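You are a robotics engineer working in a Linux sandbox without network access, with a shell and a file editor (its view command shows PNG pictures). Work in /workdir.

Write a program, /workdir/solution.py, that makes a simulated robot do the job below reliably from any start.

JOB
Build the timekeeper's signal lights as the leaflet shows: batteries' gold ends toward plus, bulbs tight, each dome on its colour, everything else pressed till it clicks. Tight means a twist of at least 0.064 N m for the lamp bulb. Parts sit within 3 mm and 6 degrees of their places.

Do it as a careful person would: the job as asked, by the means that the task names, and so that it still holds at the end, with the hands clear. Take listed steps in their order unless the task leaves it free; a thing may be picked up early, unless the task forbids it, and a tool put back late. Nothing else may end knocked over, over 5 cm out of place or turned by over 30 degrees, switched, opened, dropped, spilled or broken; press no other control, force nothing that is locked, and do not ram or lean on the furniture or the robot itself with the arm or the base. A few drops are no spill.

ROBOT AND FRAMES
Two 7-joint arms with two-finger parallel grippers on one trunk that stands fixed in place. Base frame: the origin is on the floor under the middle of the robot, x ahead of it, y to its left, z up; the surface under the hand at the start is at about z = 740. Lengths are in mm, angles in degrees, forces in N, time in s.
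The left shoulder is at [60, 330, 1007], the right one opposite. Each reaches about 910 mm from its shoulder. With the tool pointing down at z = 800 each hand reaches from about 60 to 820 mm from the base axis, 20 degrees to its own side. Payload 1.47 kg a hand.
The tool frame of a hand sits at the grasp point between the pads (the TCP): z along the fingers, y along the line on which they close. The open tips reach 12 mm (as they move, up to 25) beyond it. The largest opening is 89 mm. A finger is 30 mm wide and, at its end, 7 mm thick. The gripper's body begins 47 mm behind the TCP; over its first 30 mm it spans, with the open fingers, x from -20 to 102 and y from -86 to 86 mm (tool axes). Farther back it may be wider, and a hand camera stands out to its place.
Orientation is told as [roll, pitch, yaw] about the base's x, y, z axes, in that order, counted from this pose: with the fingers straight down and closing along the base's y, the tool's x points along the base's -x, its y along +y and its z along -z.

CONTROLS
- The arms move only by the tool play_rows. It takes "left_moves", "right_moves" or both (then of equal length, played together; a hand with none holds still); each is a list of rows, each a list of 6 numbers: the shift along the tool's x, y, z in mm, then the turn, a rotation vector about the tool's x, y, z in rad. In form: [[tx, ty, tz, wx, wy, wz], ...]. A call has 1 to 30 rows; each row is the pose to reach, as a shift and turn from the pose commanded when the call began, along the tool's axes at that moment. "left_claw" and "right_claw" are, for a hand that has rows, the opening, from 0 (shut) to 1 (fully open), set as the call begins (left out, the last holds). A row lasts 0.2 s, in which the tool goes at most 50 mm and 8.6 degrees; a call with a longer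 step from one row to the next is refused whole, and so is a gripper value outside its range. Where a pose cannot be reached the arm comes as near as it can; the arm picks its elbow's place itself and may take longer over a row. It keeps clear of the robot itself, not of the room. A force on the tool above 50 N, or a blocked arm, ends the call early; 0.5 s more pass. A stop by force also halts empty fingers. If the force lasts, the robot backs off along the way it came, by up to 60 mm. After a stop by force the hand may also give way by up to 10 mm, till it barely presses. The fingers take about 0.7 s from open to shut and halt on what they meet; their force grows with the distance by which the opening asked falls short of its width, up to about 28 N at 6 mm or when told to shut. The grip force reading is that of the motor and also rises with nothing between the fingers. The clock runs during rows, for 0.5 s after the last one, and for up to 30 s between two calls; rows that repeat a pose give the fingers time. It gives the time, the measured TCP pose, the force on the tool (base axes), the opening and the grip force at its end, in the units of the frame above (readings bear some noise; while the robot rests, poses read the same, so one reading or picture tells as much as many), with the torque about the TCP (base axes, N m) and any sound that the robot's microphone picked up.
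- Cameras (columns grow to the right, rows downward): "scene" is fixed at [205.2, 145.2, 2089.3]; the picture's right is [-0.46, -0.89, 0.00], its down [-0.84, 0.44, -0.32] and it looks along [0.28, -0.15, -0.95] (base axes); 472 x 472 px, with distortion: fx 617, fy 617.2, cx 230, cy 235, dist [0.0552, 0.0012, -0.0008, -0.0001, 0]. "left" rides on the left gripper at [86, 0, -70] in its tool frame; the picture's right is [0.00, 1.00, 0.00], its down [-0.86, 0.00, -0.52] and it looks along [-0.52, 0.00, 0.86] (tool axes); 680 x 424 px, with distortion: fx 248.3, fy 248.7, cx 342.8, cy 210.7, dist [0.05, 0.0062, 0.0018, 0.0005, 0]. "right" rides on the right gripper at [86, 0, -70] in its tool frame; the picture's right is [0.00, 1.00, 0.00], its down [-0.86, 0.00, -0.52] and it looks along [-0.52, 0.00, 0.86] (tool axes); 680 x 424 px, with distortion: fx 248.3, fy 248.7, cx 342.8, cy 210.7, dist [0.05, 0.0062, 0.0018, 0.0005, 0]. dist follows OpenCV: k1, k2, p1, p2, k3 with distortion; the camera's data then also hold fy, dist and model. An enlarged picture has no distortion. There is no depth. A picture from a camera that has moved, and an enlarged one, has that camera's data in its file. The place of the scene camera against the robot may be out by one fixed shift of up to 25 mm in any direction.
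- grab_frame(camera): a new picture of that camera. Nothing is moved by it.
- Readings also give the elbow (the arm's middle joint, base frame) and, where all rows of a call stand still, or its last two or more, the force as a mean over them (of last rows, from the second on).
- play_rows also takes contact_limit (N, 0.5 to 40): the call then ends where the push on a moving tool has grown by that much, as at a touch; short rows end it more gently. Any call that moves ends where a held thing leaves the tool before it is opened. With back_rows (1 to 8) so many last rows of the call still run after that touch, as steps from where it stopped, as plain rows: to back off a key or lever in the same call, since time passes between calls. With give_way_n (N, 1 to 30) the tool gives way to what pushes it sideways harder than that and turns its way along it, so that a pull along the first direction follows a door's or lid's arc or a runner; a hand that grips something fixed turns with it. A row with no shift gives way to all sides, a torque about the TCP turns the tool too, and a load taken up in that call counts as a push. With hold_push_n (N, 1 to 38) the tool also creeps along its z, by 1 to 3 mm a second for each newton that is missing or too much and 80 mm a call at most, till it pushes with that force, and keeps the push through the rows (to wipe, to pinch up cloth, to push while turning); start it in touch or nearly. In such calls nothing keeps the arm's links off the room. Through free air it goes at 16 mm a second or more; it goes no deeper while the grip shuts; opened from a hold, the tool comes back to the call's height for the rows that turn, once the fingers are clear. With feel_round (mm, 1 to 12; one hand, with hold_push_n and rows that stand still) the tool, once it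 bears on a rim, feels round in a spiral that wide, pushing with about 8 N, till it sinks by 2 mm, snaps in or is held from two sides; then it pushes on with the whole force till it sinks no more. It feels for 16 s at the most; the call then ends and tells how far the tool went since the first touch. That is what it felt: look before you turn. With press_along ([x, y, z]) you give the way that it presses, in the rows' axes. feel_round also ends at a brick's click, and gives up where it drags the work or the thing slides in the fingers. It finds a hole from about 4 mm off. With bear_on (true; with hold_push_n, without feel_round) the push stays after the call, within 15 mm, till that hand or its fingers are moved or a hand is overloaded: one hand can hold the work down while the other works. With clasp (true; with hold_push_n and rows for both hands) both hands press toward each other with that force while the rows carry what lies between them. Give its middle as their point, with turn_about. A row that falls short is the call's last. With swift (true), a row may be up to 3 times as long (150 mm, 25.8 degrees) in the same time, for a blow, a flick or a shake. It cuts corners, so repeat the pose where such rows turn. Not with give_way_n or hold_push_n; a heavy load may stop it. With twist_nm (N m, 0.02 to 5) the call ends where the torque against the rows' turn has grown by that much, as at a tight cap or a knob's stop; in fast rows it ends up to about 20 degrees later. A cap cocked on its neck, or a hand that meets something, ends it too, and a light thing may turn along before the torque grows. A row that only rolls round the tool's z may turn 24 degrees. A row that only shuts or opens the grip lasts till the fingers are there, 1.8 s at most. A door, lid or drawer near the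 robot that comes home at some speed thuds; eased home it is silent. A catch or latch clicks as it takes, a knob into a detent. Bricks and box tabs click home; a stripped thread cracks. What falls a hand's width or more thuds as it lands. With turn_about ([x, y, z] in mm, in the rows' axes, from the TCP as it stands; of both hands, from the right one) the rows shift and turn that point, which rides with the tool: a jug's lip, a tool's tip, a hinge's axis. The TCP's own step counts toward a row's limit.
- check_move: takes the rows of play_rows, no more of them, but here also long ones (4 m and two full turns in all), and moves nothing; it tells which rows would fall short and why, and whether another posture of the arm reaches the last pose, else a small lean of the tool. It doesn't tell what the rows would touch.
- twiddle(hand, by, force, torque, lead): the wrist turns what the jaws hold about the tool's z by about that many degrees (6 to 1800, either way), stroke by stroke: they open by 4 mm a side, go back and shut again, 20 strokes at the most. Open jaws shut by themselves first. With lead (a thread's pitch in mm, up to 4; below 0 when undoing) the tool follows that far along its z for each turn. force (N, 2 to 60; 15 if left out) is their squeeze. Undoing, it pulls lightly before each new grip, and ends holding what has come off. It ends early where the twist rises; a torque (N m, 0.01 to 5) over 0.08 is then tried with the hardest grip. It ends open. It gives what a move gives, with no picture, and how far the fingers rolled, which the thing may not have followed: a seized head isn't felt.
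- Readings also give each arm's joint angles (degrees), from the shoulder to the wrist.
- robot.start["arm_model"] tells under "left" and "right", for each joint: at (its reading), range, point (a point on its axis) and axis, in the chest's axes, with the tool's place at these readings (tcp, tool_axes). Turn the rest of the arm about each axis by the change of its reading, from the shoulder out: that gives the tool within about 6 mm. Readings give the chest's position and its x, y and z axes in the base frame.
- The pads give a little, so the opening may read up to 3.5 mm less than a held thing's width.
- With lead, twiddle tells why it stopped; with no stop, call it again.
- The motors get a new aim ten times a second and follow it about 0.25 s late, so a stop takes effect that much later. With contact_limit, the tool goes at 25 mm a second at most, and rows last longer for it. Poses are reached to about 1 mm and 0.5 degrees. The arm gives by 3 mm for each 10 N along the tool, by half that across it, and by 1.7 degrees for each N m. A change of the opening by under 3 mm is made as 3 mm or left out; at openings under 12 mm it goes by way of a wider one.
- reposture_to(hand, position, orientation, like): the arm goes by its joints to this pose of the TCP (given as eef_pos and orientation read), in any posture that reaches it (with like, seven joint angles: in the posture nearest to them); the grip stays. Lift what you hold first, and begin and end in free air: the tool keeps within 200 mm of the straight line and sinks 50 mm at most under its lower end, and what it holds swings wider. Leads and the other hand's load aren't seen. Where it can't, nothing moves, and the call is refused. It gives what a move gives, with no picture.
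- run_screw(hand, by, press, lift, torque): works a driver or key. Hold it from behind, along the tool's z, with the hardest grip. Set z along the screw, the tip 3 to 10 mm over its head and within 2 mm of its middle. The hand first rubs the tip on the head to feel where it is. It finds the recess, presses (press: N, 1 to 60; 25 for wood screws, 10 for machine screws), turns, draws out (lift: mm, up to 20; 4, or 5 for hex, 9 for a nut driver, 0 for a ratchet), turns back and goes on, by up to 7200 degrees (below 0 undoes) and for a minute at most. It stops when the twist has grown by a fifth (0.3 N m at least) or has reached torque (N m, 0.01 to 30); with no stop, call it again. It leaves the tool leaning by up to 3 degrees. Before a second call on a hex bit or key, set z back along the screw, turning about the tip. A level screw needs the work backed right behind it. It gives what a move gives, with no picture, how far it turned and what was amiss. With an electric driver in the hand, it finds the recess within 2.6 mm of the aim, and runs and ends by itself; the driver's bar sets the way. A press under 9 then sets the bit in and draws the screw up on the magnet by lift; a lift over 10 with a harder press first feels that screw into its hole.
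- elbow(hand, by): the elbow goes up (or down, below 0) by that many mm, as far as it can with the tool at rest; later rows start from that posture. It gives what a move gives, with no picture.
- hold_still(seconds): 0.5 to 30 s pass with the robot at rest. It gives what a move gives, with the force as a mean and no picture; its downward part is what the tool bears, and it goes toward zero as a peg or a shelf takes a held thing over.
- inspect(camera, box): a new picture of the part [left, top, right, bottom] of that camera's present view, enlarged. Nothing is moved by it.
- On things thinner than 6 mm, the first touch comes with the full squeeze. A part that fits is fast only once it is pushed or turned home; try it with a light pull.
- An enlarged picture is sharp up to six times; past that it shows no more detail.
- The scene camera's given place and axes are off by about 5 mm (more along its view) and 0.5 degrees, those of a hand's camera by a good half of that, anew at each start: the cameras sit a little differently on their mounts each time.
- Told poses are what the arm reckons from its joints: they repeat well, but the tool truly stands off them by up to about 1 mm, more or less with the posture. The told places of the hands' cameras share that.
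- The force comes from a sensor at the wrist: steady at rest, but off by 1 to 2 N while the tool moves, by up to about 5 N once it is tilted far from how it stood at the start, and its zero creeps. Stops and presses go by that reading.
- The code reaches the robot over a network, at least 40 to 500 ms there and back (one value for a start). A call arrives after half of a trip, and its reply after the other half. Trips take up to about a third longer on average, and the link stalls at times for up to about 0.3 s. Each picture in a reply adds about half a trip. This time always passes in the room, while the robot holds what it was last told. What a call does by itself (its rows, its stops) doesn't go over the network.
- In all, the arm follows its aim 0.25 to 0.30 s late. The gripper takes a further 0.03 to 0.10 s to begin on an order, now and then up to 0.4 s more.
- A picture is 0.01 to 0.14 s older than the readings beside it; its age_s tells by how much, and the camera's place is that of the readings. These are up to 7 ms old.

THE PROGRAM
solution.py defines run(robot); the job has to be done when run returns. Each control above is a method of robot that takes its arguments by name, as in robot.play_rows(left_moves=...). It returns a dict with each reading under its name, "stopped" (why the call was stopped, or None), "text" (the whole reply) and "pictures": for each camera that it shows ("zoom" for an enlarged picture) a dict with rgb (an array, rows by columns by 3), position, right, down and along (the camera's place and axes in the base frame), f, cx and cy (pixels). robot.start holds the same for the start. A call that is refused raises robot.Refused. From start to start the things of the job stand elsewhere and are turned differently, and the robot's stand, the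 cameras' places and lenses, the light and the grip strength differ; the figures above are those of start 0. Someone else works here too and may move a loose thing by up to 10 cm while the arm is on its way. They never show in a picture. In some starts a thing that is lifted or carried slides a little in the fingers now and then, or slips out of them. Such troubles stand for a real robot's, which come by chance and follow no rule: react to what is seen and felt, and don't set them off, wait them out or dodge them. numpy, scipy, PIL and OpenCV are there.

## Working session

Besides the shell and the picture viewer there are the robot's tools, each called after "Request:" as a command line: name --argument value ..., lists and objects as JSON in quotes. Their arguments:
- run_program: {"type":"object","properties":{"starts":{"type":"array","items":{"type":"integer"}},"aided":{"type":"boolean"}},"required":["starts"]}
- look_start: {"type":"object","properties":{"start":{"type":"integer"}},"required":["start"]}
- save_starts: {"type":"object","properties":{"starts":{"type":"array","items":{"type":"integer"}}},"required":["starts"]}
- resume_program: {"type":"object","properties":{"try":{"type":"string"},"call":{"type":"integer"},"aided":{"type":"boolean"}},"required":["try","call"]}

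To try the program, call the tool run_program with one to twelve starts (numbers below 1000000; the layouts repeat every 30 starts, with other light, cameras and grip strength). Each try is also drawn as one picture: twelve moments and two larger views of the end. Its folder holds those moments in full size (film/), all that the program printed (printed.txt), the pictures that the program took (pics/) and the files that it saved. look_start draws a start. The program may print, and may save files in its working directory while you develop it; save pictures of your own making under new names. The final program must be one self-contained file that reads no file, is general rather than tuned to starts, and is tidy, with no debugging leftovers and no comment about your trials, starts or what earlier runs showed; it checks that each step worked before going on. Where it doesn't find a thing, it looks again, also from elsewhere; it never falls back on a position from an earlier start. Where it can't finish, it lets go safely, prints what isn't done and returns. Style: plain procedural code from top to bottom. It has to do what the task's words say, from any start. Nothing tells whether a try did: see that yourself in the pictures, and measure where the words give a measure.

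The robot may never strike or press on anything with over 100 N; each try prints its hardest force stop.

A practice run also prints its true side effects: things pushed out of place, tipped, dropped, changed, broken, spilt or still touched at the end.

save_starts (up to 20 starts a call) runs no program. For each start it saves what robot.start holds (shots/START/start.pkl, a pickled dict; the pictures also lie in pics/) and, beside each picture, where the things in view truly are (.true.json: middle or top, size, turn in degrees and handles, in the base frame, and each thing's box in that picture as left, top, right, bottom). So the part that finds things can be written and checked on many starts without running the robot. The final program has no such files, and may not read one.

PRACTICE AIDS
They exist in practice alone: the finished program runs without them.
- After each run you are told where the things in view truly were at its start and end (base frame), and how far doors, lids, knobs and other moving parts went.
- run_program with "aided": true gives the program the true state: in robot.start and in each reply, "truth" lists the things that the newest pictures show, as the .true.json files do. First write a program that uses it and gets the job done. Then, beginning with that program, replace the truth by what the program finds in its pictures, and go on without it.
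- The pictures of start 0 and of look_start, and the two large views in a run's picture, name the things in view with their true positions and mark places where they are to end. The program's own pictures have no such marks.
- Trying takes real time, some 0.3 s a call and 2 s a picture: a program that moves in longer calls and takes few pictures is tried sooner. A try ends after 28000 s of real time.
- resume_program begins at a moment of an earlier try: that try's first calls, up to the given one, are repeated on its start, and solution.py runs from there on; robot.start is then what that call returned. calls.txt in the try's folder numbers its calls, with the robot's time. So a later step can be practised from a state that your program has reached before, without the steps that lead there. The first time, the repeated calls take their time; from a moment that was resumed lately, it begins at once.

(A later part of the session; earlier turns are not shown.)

```bash
cd /workdir; cat src/10_core.py src/30_motion.py
```

```text
"""Builds the timekeeper's signal lights in the order of the leaflet.

The hand cameras survey the table and are calibrated on the case's coloured rings. Each part is then
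found by fitting its outline, taken with a planned grip, checked in the hand and put in its seat.
Lengths are in mm, angles in degrees and forces in N.
"""
import itertools
import math

import cv2
import numpy as np
from scipy.optimize import least_squares
from scipy.spatial.transform import Rotation

HANDS = ("left", "right")
UP = np.array([0.0, 0.0, 1.0])
FINGERS_DOWN = np.diag([-1.0, 1.0, -1.0])
CAMERA_AT = np.array([86.0, 0.0, -70.0])
CAMERA_PITCH = 31.1
FULL_OPENING = 88.7
TABLE = 740.0
DECK = TABLE + 38.0
SIDE = {"left": 1, "right": -1}
PARKING = np.array([230.0, 620.0, 1030.0])

link = {}       # the robot
reading = {}    # its newest readings
aim = {}        # per hand, the pose last commanded
arm = {}        # per hand, the arm's joints with all angles at zero
mount = {}      # per hand, the correction of its camera's place
balance = {}    # per hand, the gains that take out its camera's colour cast
held = {}       # per hand, the part that it holds and that part's pose in the tool's frame
world = dict(parts=[], blocks=[], leaflet=[], case=None, clicks=0, stale=False, mishaps=[], mirages=[], misses=0)


class Setback(Exception):
    """A step did not work out and may be tried again."""


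# ---------------------------------------------------------------- geometry

def turn(axis, degrees):
    return Rotation.from_rotvec(np.multiply.outer(np.radians(degrees), np.asarray(axis, float))).as_matrix()


def unit(v):
    return v / np.maximum(np.linalg.norm(v, axis=-1, keepdims=True), 1e-9)


def heading_of(v):
    return math.degrees(math.atan2(v[1], v[0]))


def angle_between(a, b):
    return np.degrees(np.arccos(np.clip(np.sum(unit(a) * unit(b), axis=-1), -1, 1)))


def rotation_between(A, B):
    return math.degrees(Rotation.from_matrix(A.T @ B).magnitude())


def tilted(heading, tilt):
    """Tool axes with the camera's side toward that heading and raised by that tilt."""
    return turn(UP, heading) @ turn([0, -1, 0], tilt) @ np.diag([1.0, -1.0, -1.0])


def compose(a, b):
    """Poses are pairs of a place and axes; b is given in the frame of a."""
    return a[0] + a[1] @ b[0], a[1] @ b[1]


def invert(a):
    return -a[1].T @ a[0], a[1].T


def place(pose, points):
    return pose[0] + np.asarray(points, float) @ pose[1].T


def raised(pose, height):
    return pose[0] + UP * height, pose[1]


# ---------------------------------------------------------------- kinematics

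def read_arm(hand, start):
    model = start["arm_model"][hand]
    points, axes = np.array(model["point"], float), unit(np.array(model["axis"], float))
    tcp, tool = np.array(model["tcp"], float), np.array(model["tool_axes"], float).T
    for j in range(7):
        back = turn(axes[j], -model["at"][j])
        points[j + 1:] = (points[j + 1:] - points[j]) @ back.T + points[j]
        axes[j + 1:] = axes[j + 1:] @ back.T
        tcp, tool = back @ (tcp - points[j]) + points[j], back @ tool
    chest = np.array(start["chest position"], float), np.array(start["chest axes"], float).T
    axes = axes @ chest[1].T
    low, high = np.array(model["range"], float).T + [[6], [-6]]
    low[3] = 26
    arm[hand] = dict(points=place(chest, points), axes=axes, tool=compose(chest, (tcp, tool)), low=low, high=high,
                     skew=np.array([np.cross(np.eye(3), a) for a in axes]))


def forward(hand, joints):
    """For rows of joint angles: the tool's places and axes, and the joints' places and axes."""
    model, angles = arm[hand], np.radians(joints)
    R, t = np.tile(np.eye(3), (len(angles), 1, 1)), np.zeros((len(angles), 3))
    points, axes = np.empty((2, len(angles), 7, 3))
    for j, skew in enumerate(model["skew"]):
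        points[:, j], axes[:, j] = R @ model["points"][j] + t, R @ model["axes"][j]
        angle = angles[:, j, None, None]
        R = R @ (np.eye(3) + np.sin(angle) * skew + (1 - np.cos(angle)) * (skew @ skew))
        t = points[:, j] - R @ model["points"][j]
    return R @ model["tool"][0] + t, R @ model["tool"][1], points, axes


def inverse(hand, p, R, like=None):
    """Joint angles for rows of tool poses, with the elbow up, and a cost that is infinite out of reach."""
    model = arm[hand]
    wrist = p - 200 * R[:, :, 2] - model["points"][0]
    joints = np.tile([0.0, 20, 0, 90, 0, 60, 0], (len(p), 1))
    joints[:, 0] = np.degrees(np.arctan2(wrist[:, 1], wrist[:, 0])) * model["axes"][0][2]
    if like is not None:
        joints[:, :6] = like[:6]
    for step in range(36):
        at, axes, points, spins = forward(hand, joints)
        error = np.hstack([(p - at) / 300, R[:, :, 2] - axes[:, :, 2]])
        J = np.concatenate([np.cross(spins, at[:, None] - points) / 300, np.cross(spins, axes[:, None, :, 2])], 2)
        J = J[:, :6].transpose(0, 2, 1)
        drift = -np.radians(joints[:, :6]) * [0, 0, 0.4, 0, 0.25, 0] * (step < 24 and like is None)
        damped = J @ J.transpose(0, 2, 1) + (2e-3 if step < 24 else 2e-4) * np.eye(6)
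        rest = np.linalg.solve(damped, error[:, :, None] - J @ drift[:, :, None])
        change = drift + (J.transpose(0, 2, 1) @ rest)[:, :, 0]
        change *= np.minimum(1, 0.35 / np.maximum(np.abs(change).max(1, keepdims=True), 1e-9))
        joints[:, :6] = np.clip(joints[:, :6] + np.degrees(change), model["low"][:6], model["high"][:6])
    at, axes, _, spins = forward(hand, joints)
    joints[:, 6] = np.degrees(np.arctan2(np.sum(np.cross(axes[:, :, 0], R[:, :, 0]) * spins[:, 6], 1),
                                         np.sum(axes[:, :, 0] * R[:, :, 0], 1)))
    miss = np.linalg.norm(p - at, axis=1) + 3 * angle_between(axes[:, :, 2], R[:, :, 2])
    size = np.abs(joints)
    cost = (np.maximum(45 - joints[:, 3], 0) * 0.6 + np.maximum(joints[:, 3] - 148, 0) * 1.5
            + np.maximum(size[:, 6] - 130, 0) * 0.4 + np.maximum(size[:, 4] - 45, 0) * 0.3 + size[:, 2] * 0.1)
    from_other = np.linalg.norm(p[:, :2] - PARKING[:2] * [1, -SIDE[hand]], axis=1)
    from_shoulder = np.linalg.norm(wrist + [0, 2 * model["points"][0][1], 0], axis=1)
    cost += np.maximum(500 - from_other, 0) * 0.1 + np.maximum(380 - from_shoulder, 0) * 0.1
    for other, (place_then, axes_then) in world["mishaps"]:
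        alike = (np.linalg.norm(p - place_then, axis=1) < 130) & (np.sum(R * axes_then, (1, 2)) > 2.75)
        cost += 10 * alike * (other == hand)
    usable = ((miss < 0.7) & (size[:, 6] < model["high"][6]) & (size[:, 4] < 110) & (joints[:, 3] < 166)
              & (from_other > 280) & (from_shoulder > 280))
    return joints, np.where(usable, cost, np.inf)


# ---------------------------------------------------------------- moving

def call(control, **arguments):
    reply = getattr(link["robot"], control)(**arguments)
    reading.update({name: value for name, value in reply.items() if name.startswith(HANDS)})
    heard = str(reply.get("heard") or "")
    world["clicks"] += "snap" in heard or "click" in heard
    return reply


def tool_pose(hand):
    axes = Rotation.from_euler("xyz", reading[hand + "_orientation"], degrees=True).as_matrix() @ FINGERS_DOWN
    return np.array(reading[hand + "_eef_pos"], float), axes


def is_at(hand, pose, within=3.0):
    p, R = tool_pose(hand)
    return np.linalg.norm(p - pose[0]) < within and rotation_between(R, pose[1]) < within


def play(hand, poses, opening=None, **options):
    """Plays tool poses as rows and keeps track of the commanded pose. Tells why it stopped, or None."""
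    back = invert(aim[hand])
    rows = [np.r_[p, Rotation.from_matrix(R).as_rotvec()].tolist() for p, R in (compose(back, x) for x in poses)]
    if opening is not None:
        options[hand + "_claw"] = float(np.clip(opening / FULL_OPENING, 0, 1))
    reply = call("play_rows", **{hand + "_moves": rows}, **options)
    aim[hand] = poses[-1]
    if reply["stopped"] or "hold_push_n" in options or "out of reach" in reply["text"]:
        aim[hand] = tool_pose(hand)
    return reply["stopped"]


def move(hand, pose, step=40.0, rest=1, **options):
    """Moves the tool in a straight line."""
    p, R = aim[hand]
    spin = Rotation.from_matrix(R.T @ pose[1]).as_rotvec()
    count = math.ceil(max(min(np.linalg.norm(pose[0] - p) / step, 24), math.degrees(np.linalg.norm(spin)) / 7, 1))
    poses = [(p + (pose[0] - p) * s, R @ Rotation.from_rotvec(spin * s).as_matrix())
             for s in np.arange(1, count + 1) / count]
    return play(hand, poses + poses[-1:] * rest, **options)


def set_opening(hand, opening):
    if abs(opening - reading[hand + "_opening"]) > 2:
        play(hand, [aim[hand]] * 3, opening)


def reposture(hand, pose, joints):
    """Goes to a pose by the joints. Tells whether the robot found a way."""
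    angles = Rotation.from_matrix(pose[1] @ FINGERS_DOWN).as_euler("xyz", degrees=True)
    try:
        reply = call("reposture_to", hand=hand, position=pose[0].tolist(), orientation=angles.tolist(),
                     like=joints.tolist())
    except link["robot"].Refused:
        return False
    aim[hand] = pose
    if reply["stopped"] or not is_at(hand, pose, 10):
        aim[hand] = tool_pose(hand)
        raise Setback("the arm stopped on its way: %s" % reply["stopped"])
    return True


def route(hand, goal, goal_joints):
    """Three legs of joint angles (up, across, down), no higher than it takes to keep clear of what stands about."""
    ends = [tool_pose(hand), goal]
    blocks, points = obstacles(), riding_points(hand)
    stops = [np.array(reading[hand + "_joint angles"], float)] * 2 + [goal_joints] * 2
    best = -np.inf, None
    for height in (0, 860, 900, 950, 1000, 1050, 1100):
        for via, (p, R) in enumerate(ends, 1):
            if height > p[2]:
                inward = (arm[hand]["points"][0] - p) * [1, 1, 0]
                pull = np.clip(np.linalg.norm(inward) - 640, 0, 0.35 * (height - p[2]))
                above = p + UP * (height - p[2]) + unit(inward) * pull
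                (higher,), (cost,) = inverse(hand, above[None], R[None], stops[via])
                higher[6] = np.clip(stops[via][6] + (higher[6] - stops[via][6] + 180) % 360 - 180, -172, 172)
                if np.abs(higher - stops[via]).max() < (70 if np.isfinite(cost) else 25):
                    stops[via] = higher
        legs = [np.linspace(a, b, int(np.abs(b - a).max() * 2) + 1) for a, b in zip(stops, stops[1:])]
        gaps = []
        for leg in legs:
            p, R, joints, _ = forward(hand, np.vstack([leg[::4], leg[-1]]))
            forearm = np.linspace(joints[:, 3], joints[:, 5], 5, axis=1)
            gaps.append(np.minimum(clearance(p, R, points, blocks), distance_to(forearm, blocks).min(1) - 60))
            if leg is legs[1]:
                over_table = clearance(p, R, points, [])
        spare = min(gaps[0].min() - min(gaps[0][0] - 3, 20), gaps[1].min() - 26, over_table.min() - 66,
                    gaps[2].min() - np.clip(gaps[2][-1] - 3, 0, 20))
        if spare > best[0] and min(gaps[1].min(), gaps[2].min(), gaps[0].min() - min(gaps[0][0] - 3, 0)) > 0:
            best = spare, legs
        if spare >= 0:
            break
    if best[1] is None:
        raise Setback("no free way leads there")
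    return best[1]


def follow(hand, poses):
    """Plays a dense path of tool poses as rows."""
    rows = [aim[hand]]
    for pose, following in zip(poses, poses[1:]):
        if np.linalg.norm(following[0] - rows[-1][0]) > 25 or rotation_between(following[1], rows[-1][1]) > 7.5:
            rows.append(pose)
    if play(hand, rows[1:] + poses[-1:] * 2) or not is_at(hand, poses[-1], 10):
        aim[hand] = tool_pose(hand)
        raise Setback("the arm fell short on its way")


def glide(hand, leg, end=None):
    """Goes along a path of joint angles: by the joints, in pieces if need be, or else by rows."""
    p, R, _, _ = forward(hand, leg)
    poses = list(zip(p, R))[:-1] + [end or (p[-1], R[-1])]
    off_line = np.linalg.norm(np.cross(p - p[0], unit(p[-1] - p[0])), axis=1).max()
    if off_line < 150 and p[:, 2].min() > min(p[0, 2], p[-1, 2]) - 35 and reposture(hand, poses[-1], leg[-1]):
        return
    if len(leg) < 60:
        follow(hand, poses)
    else:
        glide(hand, leg[:len(leg) // 2 + 1])
        glide(hand, leg[len(leg) // 2:], end)


def travel(hand, goal):
    """Takes the tool through free air to a pose, with the other arm out of the way."""
    if link["working"] not in (None, hand):
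        park(link["working"])
    link.update(working=hand, goal=(hand, goal))
    joints, cost = inverse(hand, goal[0][None], goal[1][None])
    if not np.isfinite(cost[0]):
        raise Setback("a pose is out of reach")
    if not is_at(hand, aim[hand], 1.5):
        aim[hand] = tool_pose(hand)
    legs = [leg for leg in route(hand, goal, joints[0]) if len(leg) > 2]
    for leg in legs:
        glide(hand, leg, goal if leg is legs[-1] else None)
    if aim[hand] is not goal or not is_at(hand, goal, 1.0):
        move(hand, goal)


def travel_above(hand, pose, highest, lowest):
    """Takes the tool above a pose, as high as the arm's reach allows between these two heights."""
    heights = np.linspace(highest, lowest, 4)
    _, costs = inverse(hand, pose[0] + heights[:, None] * UP, np.tile(pose[1], (4, 1, 1)))
    travel(hand, raised(pose, heights[np.isfinite(costs).argmax()]))


def park(hand):
    link["working"] = hand
    travel(hand, (PARKING * [1, SIDE[hand], 1], tilted(60 * SIDE[hand], 0)))
    link["working"] = None
```

```bash
cd /workdir; cat src/90_job.py | head -420
```

```text
# ---------------------------------------------------------------- keeping track of things

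ATTEMPTS = 10
SURVEYS = ((0, 230), (45, 340), (-55, 120), (-20, 460))    # how far ahead and aside the cameras go


def set_case(pose):
    world["case"] = np.r_[pose[0][:2], 0], turn(UP, heading_of(pose[1][:, 0]))
    for part in world["parts"]:
        if part["seat"]:
            part["pose"] = seat_pose(part["kind"], part["seat"])


def loose_parts(kind, colour):
    return [part for part in world["parts"] if (part["kind"], part["colour"]) == (kind, colour) and not part["seat"]]


def open_steps():
    return [step for step in STEPS if all(part["seat"] != step[2] for part in world["parts"])]


def chart_table(views):
    """Notes the loose parts and the obstacles that these pictures show."""
    world["parts"] = [part for part in world["parts"] if part["seat"]]
    missing = [step[:2] for step in open_steps()]
    for tipped_too in (False, True):
        for part in agreed([part for view in views for part in sight(view, dict.fromkeys(missing), tipped_too)]):
            taken = [other["pose"][0] for other in world["parts"]] + world["mirages"] * int(part["score"] < 0.55)
            apart = all(np.linalg.norm(spot - part["pose"][0]) > 22 for spot in taken)
            if (part["kind"], part["colour"]) in missing and apart:
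                missing.remove((part["kind"], part["colour"]))
                world["parts"].append(dict(part, seat=None))
    find_obstacles(views)


def survey(ahead, aside):
    """Pictures of the whole table from above."""
    views, axes = [], tilted(0, 16)
    for hand, side in (("right", -1), ("left", 1)):
        for x in (420, 590, 760):
            travel(hand, (np.array([x + ahead, aside * side, 1160]) - axes @ CAMERA_AT, axes))
            views.append(enlarged(hand, [124, 0, 560, 272]))
    return views


def ring_views(hand):
    """Pictures of the rings with the hand turned three ways."""
    rings = place(world["case"], [[x, y, DECK] for x, y in SOCKETS.values()])
    outward, views = unit((rings[1] - arm[hand]["points"][0]) * [1, 1, 0]), []
    for side, distance, slants in ((-80, 190, (-12, 0)), (0, 260, (0, 12, 24)), (80, 190, (-12, 0))):
        headings = heading_of(outward) + side + np.array([-20, 0, 20])
        for nearer in (0, 60, 120):
            try:
                go_to_view(rings[1] - outward * nearer, [hand], distance, headings, slants)
            except Setback:
                continue
            views.append(picture_of(hand, rings, 40))
            break
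    return views


def get_bearings():
    """Finds the case, calibrates the cameras on it and charts the table."""
    for hand in HANDS[::-1]:
        park(hand)
    views, surveys = [], iter(SURVEYS)
    for ahead, aside in surveys:
        views += survey(ahead, aside)
        balance_colours(views)
        world["case"] = find_case(views)
        if world["case"]:
            break
    else:
        raise Setback("the case is nowhere to be seen")
    chart_table(views)
    find_leaflet(views)
    calibrate(ring_views("left") + ring_views("right"))
    views = [corrected(view, mount[view["hand"]]) for view in views]
    chart_table(views)
    for ahead, aside in surveys:
        if sum(part["score"] > 0.5 for part in world["parts"]) < len(STEPS):
            views += survey(ahead, aside)
            chart_table(views)
    find_leaflet(views)


def chart_again(kind, colour, attempt):
    """Charts the table anew, from more and more places till all loose parts of that kind show clearly.

    One that does not is taken to lie on the case, if it went missing there or has long been looked for.
    """
    views, needed = [], [step[:2] for step in open_steps()].count((kind, colour))
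    lost_by_case = any(map(is_on_case, loose_parts(kind, colour)))
    for count, (ahead, aside) in enumerate(SURVEYS):
        views += survey(ahead, aside)
        if count >= attempt // 3:
            update_case(views)
            chart_table(views)
            if sum(part["score"] > 0.55 for part in loose_parts(kind, colour)) == needed:
                break
    else:
        if lost_by_case or attempt % 3 == 2 or not loose_parts(kind, colour):
            somewhere = raised(world["case"], DECK + 40)
            world["parts"].append(dict(kind=kind, colour=colour, pose=somewhere, seat=None, score=0))
    world["stale"] = False


def mask_known_parts(view):
    """Marks as hidden what the seated and the held parts cover in a picture."""
    in_sight = [(part["pose"], part) for part in world["parts"] if part["seat"]]
    in_sight += [(compose(view["tool"], pose), part) for part, pose in held.values()]
    for pose, part in in_sight:
        cover = cv2.dilate(silhouette(view, pose, KINDS[part["kind"]]["body"]), np.ones((5, 5)))
        view["unhidden"] = unhidden(view) * (1 - cover)


def update_case(views):
    """Fits the case to its rings; searches the pictures for it if they are not where they were. Tells how it went."""
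    for view in views:
        mask_known_parts(view)
    freedom = 5, 5, 0.5, 0.001, 0.001, 0.7
    pose, on_edge, seen = fit_outline(views, world["case"], RINGS, "ring", freedom, (5, 3, 2, 1.2))
    if on_edge < 0.6 or seen * len(views) < 0.12:
        rough = find_case(views)
        pose, on_edge, seen = fit_case(views, rough, (7, 4, 2.5, 1.5, 1.2)) if rough else (None, 0, 0)
        if on_edge < 0.6 or seen * len(views) < 0.4:
            return False
    set_case(pose)
    return True


def look_at_case(hand):
    rings = place(world["case"], [[x, y, DECK] for x, y in SOCKETS.values()])
    return update_case([picture_of(hand, rings, 40)])


def fit_loose(views, part, pose, reaches):
    """Fits a loose part as it rests or, if that is clearly better, as propped up by what is beside it."""
    fit = fit_part(views, part, pose, (3, 3, 0.3, 0.3, 0.3, 4), reaches=reaches)
    if is_beside_something(part["kind"], pose):
        propped = fit_part(views, part, pose, (3, 3, 4, 6, 6, 4), reaches=reaches)
        if propped[1] > fit[1] + 0.1 and body_points(part["kind"], propped[0])[:, 2].min() > TABLE - 2:
            return propped
    return fit


def find_again(view, part):
    """The pose of a loose part in a close picture; None if it does not show there."""
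    mask_known_parts(view)
    kind, before = part["kind"], part["pose"]
    others = [other["pose"][0] for other in world["parts"] if other is not part]
    found = [seen for seen in sight(view, [(kind, part["colour"])])
             if all(np.linalg.norm(other - seen["pose"][0]) > 15 for other in others)]
    pose, on_edge, in_view = fit_loose([view], part, before, (6, 4, 2.5, 1.5, 1.2))
    if part["score"] > 0.5 and on_edge * in_view > 0.65:
        found.append(dict(pose=pose, score=0.6 * on_edge * in_view))
    if not found:
        return None
    pose = max(found, key=lambda seen: seen["score"] - np.linalg.norm(seen["pose"][0] - before[0]) / 150)["pose"]
    if "hollow" in KINDS[kind] and pose[1][:, 2] @ before[1][:, 2] < -0.7:
        pose = end_for_end(pose)
    return end_for_end(pose) if is_reversed(view, kind, pose) else pose


def locate(part):
    """Takes a close look at a loose part from above or, if it does not show, from aslant. Gives the picture."""
    misses = 0
    for _ in range(5):
        before = part["pose"]
        hand = go_to_view(before[0], HANDS, 200 + 60 * misses, slants=SLANTS[misses * 3:], part=part)
        view = picture_of(hand, before[0], 55 + 70 * misses + max(KINDS[part["kind"]]["half"]))
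        part["pose"] = find_again(view, part) or before
        if part["pose"] is before:
            misses += 1
            if misses > 1:
                break
        elif np.linalg.norm(part["pose"][0] - before[0]) < 30 and abs(part["pose"][1][:, 2] @ before[1][:, 2]) > 0.7:
            part["pose"] = fit_loose([view], part, part["pose"], (3, 2, 1.2))[0]
            return view
    world["mirages"].append(part["pose"][0])
    world["stale"] = True
    raise Setback("the %s is not where it was" % part["kind"])


def is_in_seat(pose, seat):
    off = pose[0] - seat[0]
    return np.linalg.norm(off[:2]) < 4.5 and off[2] < 11 and angle_between(pose[1][:, 2], seat[1][:, 2]) < 14


def locate_on_case(part):
    """Looks for a part on the case from three sides. Gives the last picture."""
    kind, deck, views = part["kind"], place(world["case"], lattice((-130, 130), (-78, 78), [DECK])), []
    for side in (0, 120, 240):
        hand = go_to_view(deck.mean(0) + UP * 15, HANDS, 270, side + np.arange(-40, 41, 20), (24,))
        set_opening(hand, FULL_OPENING)
        views.append(picture_of(hand, deck, 25))
    update_case([dict(view) for view in views])
    match, part["pose"] = find_fallen(views, kind, part["colour"])
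    if match < LEAST_MATCH[kind]:
        world["parts"] = [other for other in world["parts"] if other is not part]
        raise Setback("no loose %s shows on the case" % kind)
    for *sort, spot in open_steps():
        if sort == [kind, part["colour"]] and is_in_seat(part["pose"], seat_pose(kind, spot)):
            part.update(seat=spot, pose=seat_pose(kind, spot), presses=0)
            raise Setback("the %s turns out to be in a seat" % kind)
    return views[-1]


# ---------------------------------------------------------------- taking and placing

# How a held part may have slid: how far down, and by what pitch.
SLIDES = ((0, 0), (4, 0), (8, 0), (13, 0), (-4, 0), (0, -10), (0, 10), (0, -22), (0, 22), (6, -12), (6, 12))


def is_gripping(hand, part):
    return -5 < reading[hand + "_opening"] - width_of(part) < 8


def check_grip(hand):
    if not is_gripping(hand, held[hand][0]):
        raise Setback("the %s has slipped out" % held[hand][0]["kind"])


def part_picture(hand, part, pose, margin=14):
    corners = lattice((-1, 1), (-1, 1), (-1, 1)) * KINDS[part["kind"]]["half"]
    return picture_of(hand, place(pose, corners), margin)


def close_in(part, plan, top_view):
    """Brings the open fingers over a part and fits the planned grip to a last look. Tells whether it still serves."""
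    hand, (p, R) = plan["hand"], plan["take"]
    grip = compose(invert(part["pose"]), (p, R))
    set_opening(hand, grip_openings(part)[1] + 6)
    travel(hand, (p + way_off(R) * 50, R))
    views = [top_view, part_picture(hand, part, part["pose"])]
    pose, _, _ = fit_loose(views, part, part["pose"], (6, 4, 2.5))
    pose, on_edge, _ = fit_part(views[1:], part, pose, (2, 2, 0.3, 0.3, 0.3, 2), reaches=(4, 2.5, 1.5, 1.2))
    if on_edge < 0.4:
        raise Setback("the %s is not between the fingers" % part["kind"])
    part["pose"] = pose
    if is_reversed(views[1], part["kind"], pose):
        part["pose"] = end_for_end(pose)
        return False
    p, R = plan["take"] = compose(pose, grip)
    spare = room_for_hand(p[None], R[None], grip_openings(part), obstacles(part))
    return np.isfinite(pose_costs(hand, p[None], R[None], spare + 4, 40)[0])


def take(part, plan):
    """Takes a part up with the planned grip."""
    hand, (p, R) = plan["hand"], plan["take"]
    move(hand, (p + way_off(R) * 40, R), opening=grip_openings(part)[1], rest=2)
    stopped = move(hand, (p, R), step=4, contact_limit=6)
    if not is_at(hand, (p, R), 2.5 if stopped else 5):
        world["stale"] = True
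        raise Setback("the fingers did not get down beside the %s" % part["kind"])
    play(hand, [aim[hand]] * 4, 0)
    if not is_gripping(hand, part):
        raise Setback("the fingers did not close on the %s" % part["kind"])
    pose_in_hand = compose(invert(tool_pose(hand)), part["pose"])
    pose_in_hand[0][1] = 0
    held[hand] = part, pose_in_hand
    move(hand, raised(aim[hand], 50), step=12)
    check_grip(hand)


def fit_in_hand(view, part, pose):
    """A held part's pose and score, trying places farther down and other pitches in case it has slid."""
    view["unhidden"] = cv2.erode(np.ones(view["rgb"].shape[:2], np.float32), np.ones((7, 7)), borderValue=0)
    axes, pose = view["tool"][1], compose(view["tool"], pose)
    down = unit(-axes[2] * [1, 0, 1] + [0, 0, 0.3])
    best, end_on = (-1, None), abs(facing(view, pose)) > 0.9 and part["kind"] != "cover"
    for drop, pitch in SLIDES:
        if pitch and end_on:    # Seen along its axis, a round part's outline tells nothing of its pitch.
            continue
        doubt = (0.04 + 0.004 * abs(drop)) * (drop != 0) + (0.09 + 0.007 * abs(pitch)) * (pitch != 0)
        freedom = (2, 1, 2, 0.7, 4, 0.7) if pitch else (1.2, 1, 1.2, 0.7, 1, 0.7)
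        start = nudged(pose, np.r_[down * drop, 0, pitch, 0], axes)
        found, on_edge, _ = fit_part([view], part, start, freedom, reaches=(3.5, 2.5, 1.5, 1.2), axes=axes,
                                     any_edge=0.12)
        best = max(best, (on_edge - doubt, found), key=lambda fit: fit[0])
    return best[1], best[0]


def look_in_hand(hand):
    """Measures how the held part sits between the fingers."""
    check_grip(hand)
    part, pose = held[hand]
    view = part_picture(hand, part, compose(tool_pose(hand), pose))
    found, score = fit_in_hand(view, part, pose)
    if score < 0.3:
        raise Setback("the %s does not show clearly in the hand" % part["kind"])
    if is_reversed(view, part["kind"], found):
        found = end_for_end(found)
    held[hand] = part, compose(invert(view["tool"]), found)


def tool_for(hand, goal, axes):
    """The tool pose, nearest to these axes, that puts the held part at its goal."""
    part, pose = held[hand]
    carried = axes @ pose[1]
    if part["kind"] == "cover":
        wanted = goal[1] @ turn(UP, 0 if carried[:, 0] @ goal[1][:, 0] > 0 else 180)
    else:
        wanted = Rotation.align_vectors([goal[1][:, 2]], [carried[:, 2]])[0].as_matrix() @ carried
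    return compose((goal[0], wanted), invert(pose))


def let_go(hand):
    """Opens the fingers and draws them off upward."""
    part, pose = held.pop(hand)
    part["pose"] = compose(tool_pose(hand), pose)
    play(hand, [raised(aim[hand], 0.3)] * 4, grip_openings(part)[1])
    part["pinched"] = None
    p, R = aim[hand]
    move(hand, (p + way_off(R) * 45, R), step=10)


def lay_down(hand, goal, axes):
    part = held[hand][0]
    travel(hand, raised(tool_for(hand, goal, axes), 40))
    look_in_hand(hand)
    move(hand, raised(tool_for(hand, goal, axes), 10), step=10)
    move(hand, raised(tool_for(hand, goal, axes), -4), step=1.2, contact_limit=4)
    let_go(hand)
    part["pose"] = goal


def height_over(hand, goal):
    return (compose(tool_pose(hand), held[hand][1])[0] - goal[0])[2]


def downward(hand):
    return (aim[hand][1].T @ -UP).tolist()


def ease_off(hand):
    """Lets the tool give way till it hardly presses."""
    play(hand, [aim[hand]] * 8, hold_push_n=1.5, give_way_n=2, press_along=downward(hand))


def make_sure_of_case(hand):
    """Finds the case from where the hand is or, if its rings are hidden there, from a better place."""
    if look_at_case(hand):
        return
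    back = aim[hand]
    if not look_at_case(go_to_view(place(world["case"], [*SOCKETS["amber"], DECK]), [hand], 240)):
        world["stale"] = True
        raise Setback("the case's rings are not where they were")
    travel(hand, back)


def line_up(hand, spot, axes):
    """Brings the held part over its seat, by pictures of both. Gives the tool's pose with the part seated."""
    kind = held[hand][0]["kind"]
    for find_case_with in (make_sure_of_case, look_at_case):
        find_case_with(hand)
        look_in_hand(hand)
        p, R = tool_for(hand, seat_pose(kind, spot), axes)
        if (room_for_hand(p[None] + UP, R[None], grip_openings(held[hand][0])[:1], obstacles())[0] < -2.5
                or rotation_between(R, axes) > 45):
            raise Setback("the %s sits too badly in the fingers" % kind)
        if np.linalg.norm((p - aim[hand][0])[:2]) > 15 or rotation_between(R, aim[hand][1]) > 10:
            travel_above(hand, (p, R), HOVER[kind] + 45, HOVER[kind])
        move(hand, raised((p, R), HOVER[kind]), step=10, rest=2)
    return p, R


def set_in_seat(hand, spot, axes):
    """Lowers the held part into its seat and lets go once it bears there."""
    part = held[hand][0]
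    kind = part["kind"]
    usual, highest = {"battery": (9.5, 11.5), "bulb": (8.5, 10.5)}.get(kind, (3.5, 3.5))
    travel_above(hand, tool_for(hand, seat_pose(kind, spot), axes), HOVER[kind] + 45, HOVER[kind])
    for _ in range(2):
        seated = line_up(hand, spot, axes)
        goal, world["clicks"] = seat_pose(kind, spot), 0
        bears = move(hand, raised(seated, -6), step=(HOVER[kind] + 6) / 24, contact_limit=5)
        check_grip(hand)
        if height_over(hand, goal) > usual and not world["clicks"]:
            play(hand, [aim[hand]] * 5, hold_push_n=12, feel_round=4, press_along=downward(hand))
        if np.linalg.norm(reading[hand + "_ft_force"]) > 4.5:
            ease_off(hand)
        check_grip(hand)
        if world["clicks"] or (bears and height_over(hand, goal) <= highest):
            let_go(hand)
            part.update(seat=spot, pose=goal, presses=0)
            return
        move(hand, raised(aim[hand], HOVER[kind] + 20 - height_over(hand, goal)), step=10)
    raise Setback("the %s does not go into its seat" % kind)


def stroke(part, point, headings, path):
    """Sets the shut finger tips on a point of a part and takes them along a path, pressing lightly."""
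    hand, pose = plan_from_above(point, tip_length(0), [0], part, 45, headings)
    set_opening(hand, 0)
    travel(hand, raised(pose, 50))
    depth = point[2] - body_points(part["kind"], part["pose"])[:, 2].min()
    touches = move(hand, raised(pose, -depth), step=2, contact_limit=3)
    if touches:
        move(hand, raised(aim[hand], -1.2))
        (p, R), level = aim[hand], not path[:, 2].any()
        options = dict(contact_limit=8) if level else dict(hold_push_n=4, press_along=downward(hand))
        play(hand, [(p + shift, R) for shift in path], **options)
    move(hand, raised(aim[hand], 45), step=5)
    set_opening(hand, 60)
    if not touches:
        world["stale"] = True
        raise Setback("the %s is not under the finger tips" % part["kind"])


def topple(part):
    """Tips a cover that lies on its side over its lower edge, best onto its open side. Tells whether there was room."""
    (p, R), (_, half_width, half_height) = part["pose"], KINDS["cover"]["half"]
    for way in np.outer((-1, 1), unit(R[:, 2] * [1, 1, 0])):
        flat = raised((p + way * (half_width + half_height), turn(np.cross(UP, way), 90) @ R), half_height - half_width)
        rim = place(flat, lattice(np.linspace(-1, 1, 9), (-1, 0, 1), (-1, 1)) * KINDS["cover"]["half"])
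        if distance_to(rim, obstacles(part), 0).min() > 3:
```

```bash
cd /workdir; sed -n 420,700p src/90_job.py
```

```text
        if distance_to(rim, obstacles(part), 0).min() > 3:
            arc = turn(np.cross(UP, way), np.linspace(0, 60, 20)) @ UP - UP
            stroke(part, p + UP * half_width + way * half_height, heading_of(way) + np.array([90, -90]),
                   arc * 2 * half_width)
            part["pose"] = flat
            return True
    return False


def drag_clear(part):
    """Drags or rolls a part toward more room."""
    body = body_points(part["kind"], part["pose"])
    top = body[body[:, 2] > body[:, 2].max() - 0.6].mean(0)
    ways = turn(UP, np.arange(0, 360, 15))[:, :, 0]
    merit = sum(np.minimum(distance_to(body + ways[:, None] * far, obstacles(part), 0).min(1), 25)
                for far in (10, 20, 30))
    merit -= 0.25 * np.ptp(body @ ways.T, axis=0) + 0.6 * np.min(strains(top + ways * 30), 0)
    way = ways[merit.argmax()]
    rolls = part["kind"] != "cover" and abs(part["pose"][1][2, 2]) < 0.7
    length = 25 + 0.8 * np.ptp(body[:, 2]) if rolls else 32
    stroke(part, top, heading_of(way) + np.array([0, 180, 30, -30, 150, 210]), np.linspace(0 * way, length * way, 30))
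    part["pose"] = part["pose"][0] + way * 28, part["pose"][1]


def pluck(part):
    """Pinches a part that no proper grip fits and puts it aside. Tells whether the fingers got hold of it."""
    for point, heading, width in pinches(part):
        try:
            hand, pose = plan_from_above(point, tip_length(width), (width + 9,), part, 20, (heading, heading + 180))
        except Setback:
            continue
        set_opening(hand, width + 9)
        travel(hand, raised(pose, 50))
        move(hand, pose, step=3, contact_limit=5)
        if is_at(hand, pose, 4):
            play(hand, [aim[hand]] * 4, 0)
        grip = compose(invert(tool_pose(hand)), part["pose"])
        move(hand, raised(aim[hand], 50), step=8)
        if not 15 < reading[hand + "_opening"] < width + 5:
            set_opening(hand, 60)
            return False
        held[hand], part["pinched"] = (part, grip), reading[hand + "_opening"]
        put_aside(hand)
        return True
    return False


def make_grippable(part, first_try):
    on_its_side = part["kind"] == "cover" and abs(part["pose"][1][2, 1]) > 0.9 and not is_on_case(part)
    if not (on_its_side and topple(part)) and not (first_try and pluck(part)):
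        drag_clear(part)


def find_grip(part, seat, relays):
    """Finds a part and brings a hand over it. Gives the plan, or None if no grip serves as the part lies."""
    top_view = locate_on_case(part) if is_on_case(part) else locate(part)
    world["misses"] += 1
    for _ in range(3 if world["misses"] <= 3 else 0):
        plan = plan_transfer(part, seat, relays)
        if not np.isfinite(plan["cost"]):
            break
        if close_in(part, plan, top_view):
            return plan
    return None


def bring(kind, colour, spot):
    """Takes a loose part of that kind to its seat, by way of the table if it needs another grip."""
    parts = loose_parts(kind, colour)
    if not parts:
        world["stale"] = True
        raise Setback("no loose %s is to be seen" % kind)
    part = max(parts, key=is_on_case)
    if len(parts) > 1 and not is_on_case(part):
        part = min(parts, key=lambda part: (part["score"] < 0.55, plan_transfer(part, seat_pose(kind, spot))["cost"]))
    for relays in range(4):
        plan = find_grip(part, seat_pose(kind, spot), relays)
        if plan is None:
            world["misses"] = 0
            make_grippable(part, relays % 2 == 0)
            continue
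        take(part, plan)
        world["misses"] = 0
        if plan["to_seat"]:
            set_in_seat(plan["hand"], spot, plan["give"][1])
            return part
        lay_down(plan["hand"], plan["goal"], plan["give"][1])
    raise Setback("no grip takes the %s to its seat" % kind)


# ---------------------------------------------------------------- fastening

def shows_in_seat(hand, part):
    look_at_case(hand)
    seat = part["pose"]
    view = part_picture(hand, part, seat)
    if part["kind"] == "dome":
        ring = silhouette(view, seat, [lathe((-33.5, 34))])
        view["unhidden"] = unhidden(view) * (1 - ring)
    pose, on_edge, _ = fit_part([view], part, raised(seat, 2), (3, 3, 2, 2, 2, 2))
    return on_edge > 0.48 and is_in_seat(pose, seat)


def check_in_seat(hand, part):
    """Looks whether a part stands in its seat, and once more from elsewhere before it counts as loose again."""
    if shows_in_seat(hand, part):
        return
    if not shows_in_seat(go_to_view(part["pose"][0], part=part), part):
        part["seat"], world["stale"] = None, True
    raise Setback("the %s did not show in its seat" % part["kind"])


def press_home(part):
    """Presses on a part's top with the shut finger tips, till it clicks."""
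    height = KINDS[part["kind"]]["half"][1 if part["kind"] == "battery" else 2]
    hand, pose = plan_from_above(raised(part["pose"], height)[0], tip_length(0), [0], part, 16)
    set_opening(hand, 70)
    travel(hand, raised(pose, 50))
    check_in_seat(hand, part)
    pose = raised(part["pose"], height)[0] - pose[1][:, 2] * tip_length(0), pose[1]
    move(hand, raised(pose, 16), opening=0, step=8, rest=3)
    move(hand, raised(pose, -3), step=1.6, contact_limit=5)
    for force in (15, 27, 38, 38):
        if not world["clicks"]:
            play(hand, [aim[hand]] * 9, hold_push_n=force, give_way_n=2, press_along=downward(hand))
    ease_off(hand)
    move(hand, raised(aim[hand], 40), step=10)
    aim[hand] = tool_pose(hand)
    if not world["clicks"]:
        part["presses"] += 1
        if part["presses"] > 2:
            part["seat"] = None     # It is to be taken up and set in anew.
        raise Setback("the %s did not click" % part["kind"])


def holds_twist(hand):
    """Grips the bulb and turns it on slowly. Tells whether the twist rose well past what counts as tight."""
    p, R = aim[hand]
    play(hand, [(p, R)] * 4, 0)
    stopped = play(hand, [(p, R @ turn(UP, angle)) for angle in np.arange(0.5, 12.1, 0.5)], twist_nm=0.09)
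    gripped = 24 < reading[hand + "_opening"] < 31
    play(hand, [aim[hand]] * 4, 42)
    return bool(stopped) and gripped


def screw_tight(part):
    """Grips the standing bulb from above and turns it till the twist is well past what counts as tight."""
    height = KINDS["bulb"]["grip"] + 13
    hand, pose = plan_from_above(raised(part["pose"], height)[0], 0, (28, 42), part, 4)
    set_opening(hand, 60)
    travel(hand, raised(pose, 50))
    check_in_seat(hand, part)
    pose = raised(part["pose"], height)[0], pose[1]
    move(hand, raised(pose, 30), opening=40, step=10, rest=2)
    if move(hand, pose, step=4, contact_limit=6):
        raise Setback("the fingers met something beside the bulb")
    tight = False
    for _ in range(3):
        if not tight:
            reply = call("twiddle", hand=hand, by=900, force=15, torque=0.08, lead=2.5)
            aim[hand] = tool_pose(hand)
            tight = "torque asked" in str(reply["stopped"]) and holds_twist(hand)
    move(hand, raised(aim[hand], 45), step=10)
    if not tight:
        raise Setback("the bulb did not come tight")


def recover():
    """After a setback: puts down what is still held and lifts the hand clear."""
    hand = link["working"]
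    if hand is None:
        return
    aim[hand] = tool_pose(hand)
    if hand in held and not is_gripping(hand, held[hand][0]):
        part, pose = held.pop(hand)
        part["pose"], world["stale"] = compose(aim[hand], pose), True
    if hand not in held and reading[hand + "_finger_force"] > 5 and reading[hand + "_opening"] > 5:
        set_opening(hand, min(reading[hand + "_opening"] + 12, FULL_OPENING))
    move(hand, raised(aim[hand], max(10, 900 - aim[hand][0][2])), step=12)
    if hand in held:
        put_aside(hand)


def place_aside(hand):
    """A free place for the held part, as near to a way that it rests as the grip allows: its pose and the tool's."""
    part, pose = held[hand]
    goals = [resting(spot, heading, rest) for spot in free_spots(part) for rest in KINDS[part["kind"]]["rests"]
             for heading in range(0, 360, 45)]
    if not goals:
        return None
    tools = [compose((goal[0], goal[1] @ turn(UP, roll)), invert(pose)) for goal in goals for roll in rolls_of(part)]
    p, R = (np.array(x) for x in zip(*tools))
    drop = np.maximum(1 - room_for_hand(p, R, grip_openings(part), []), 0)
    p += UP * drop[:, None]
    lean = angle_between(R[:, :, 2], -UP)
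    spare = np.where(lean < 80, room_for_hand(p, R, grip_openings(part), obstacles()), -1)
    costs = pose_costs(hand, p, R, spare) + 0.4 * lean + 40 * np.abs(R[:, 2, 1]) + 4 * drop
    best = costs.argmin()
    return (goals[best // len(rolls_of(part))], (p[best], R[best])) if np.isfinite(costs[best]) else None


def set_down(hand, depth):
    """Lowers the held part till it bears, that far at the most, and lets go."""
    move(hand, raised(aim[hand], -depth), step=2.3, contact_limit=4)
    let_go(hand)


def put_aside(hand):
    """Lays the held part gently on a free place or, failing that, right below the hand."""
    part, aside = held[hand][0], place_aside(hand)
    if aside:
        travel(hand, raised(aside[1], 40))
        set_down(hand, 55)
        part["pose"] = aside[0]
    else:
        set_down(hand, aim[hand][0][2] - TABLE)
        world["stale"] = True


def carry_out(kind, colour, spot):
    """One step of the leaflet, tried again after setbacks."""
    world.update(mishaps=[], mirages=[], misses=0, clicks=0)
    for attempt in range(ATTEMPTS):
        try:
            if attempt:
                recover()
            if world["stale"]:
                chart_again(kind, colour, attempt)
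            part = next((part for part in world["parts"] if part["seat"] == spot), None)
            part = part or bring(kind, colour, spot)
            if kind == "bulb":
                screw_tight(part)
            elif kind == "reflector":
                check_in_seat(link["working"], part)
            elif not world["clicks"]:
                press_home(part)
            return
        except (Setback, link["robot"].Refused, ValueError) as trouble:
            print("Setback:", trouble)
            world["mishaps"].append(link["goal"])
    raise Setback("the %s could not be fitted" % kind)


def finish():
    """Leaves the hands empty and clear of the work."""
    try:
        recover()
        if link["working"]:
            park(link["working"])
    except (Setback, link["robot"].Refused, ValueError) as trouble:
        print("The hand could not be parked:", trouble)
        for hand in list(held):
            set_down(hand, aim[hand][0][2] - TABLE)


def run(robot):
    begin(robot)
    left_to_do = list(STEPS)
    try:
        get_bearings()
        while left_to_do:
            carry_out(*left_to_do[0])
            del left_to_do[0]
    except Exception as trouble:
        print("Stopped:", trouble)
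        print("Not done:", ", ".join(step[0] for step in left_to_do))
    finish()
```

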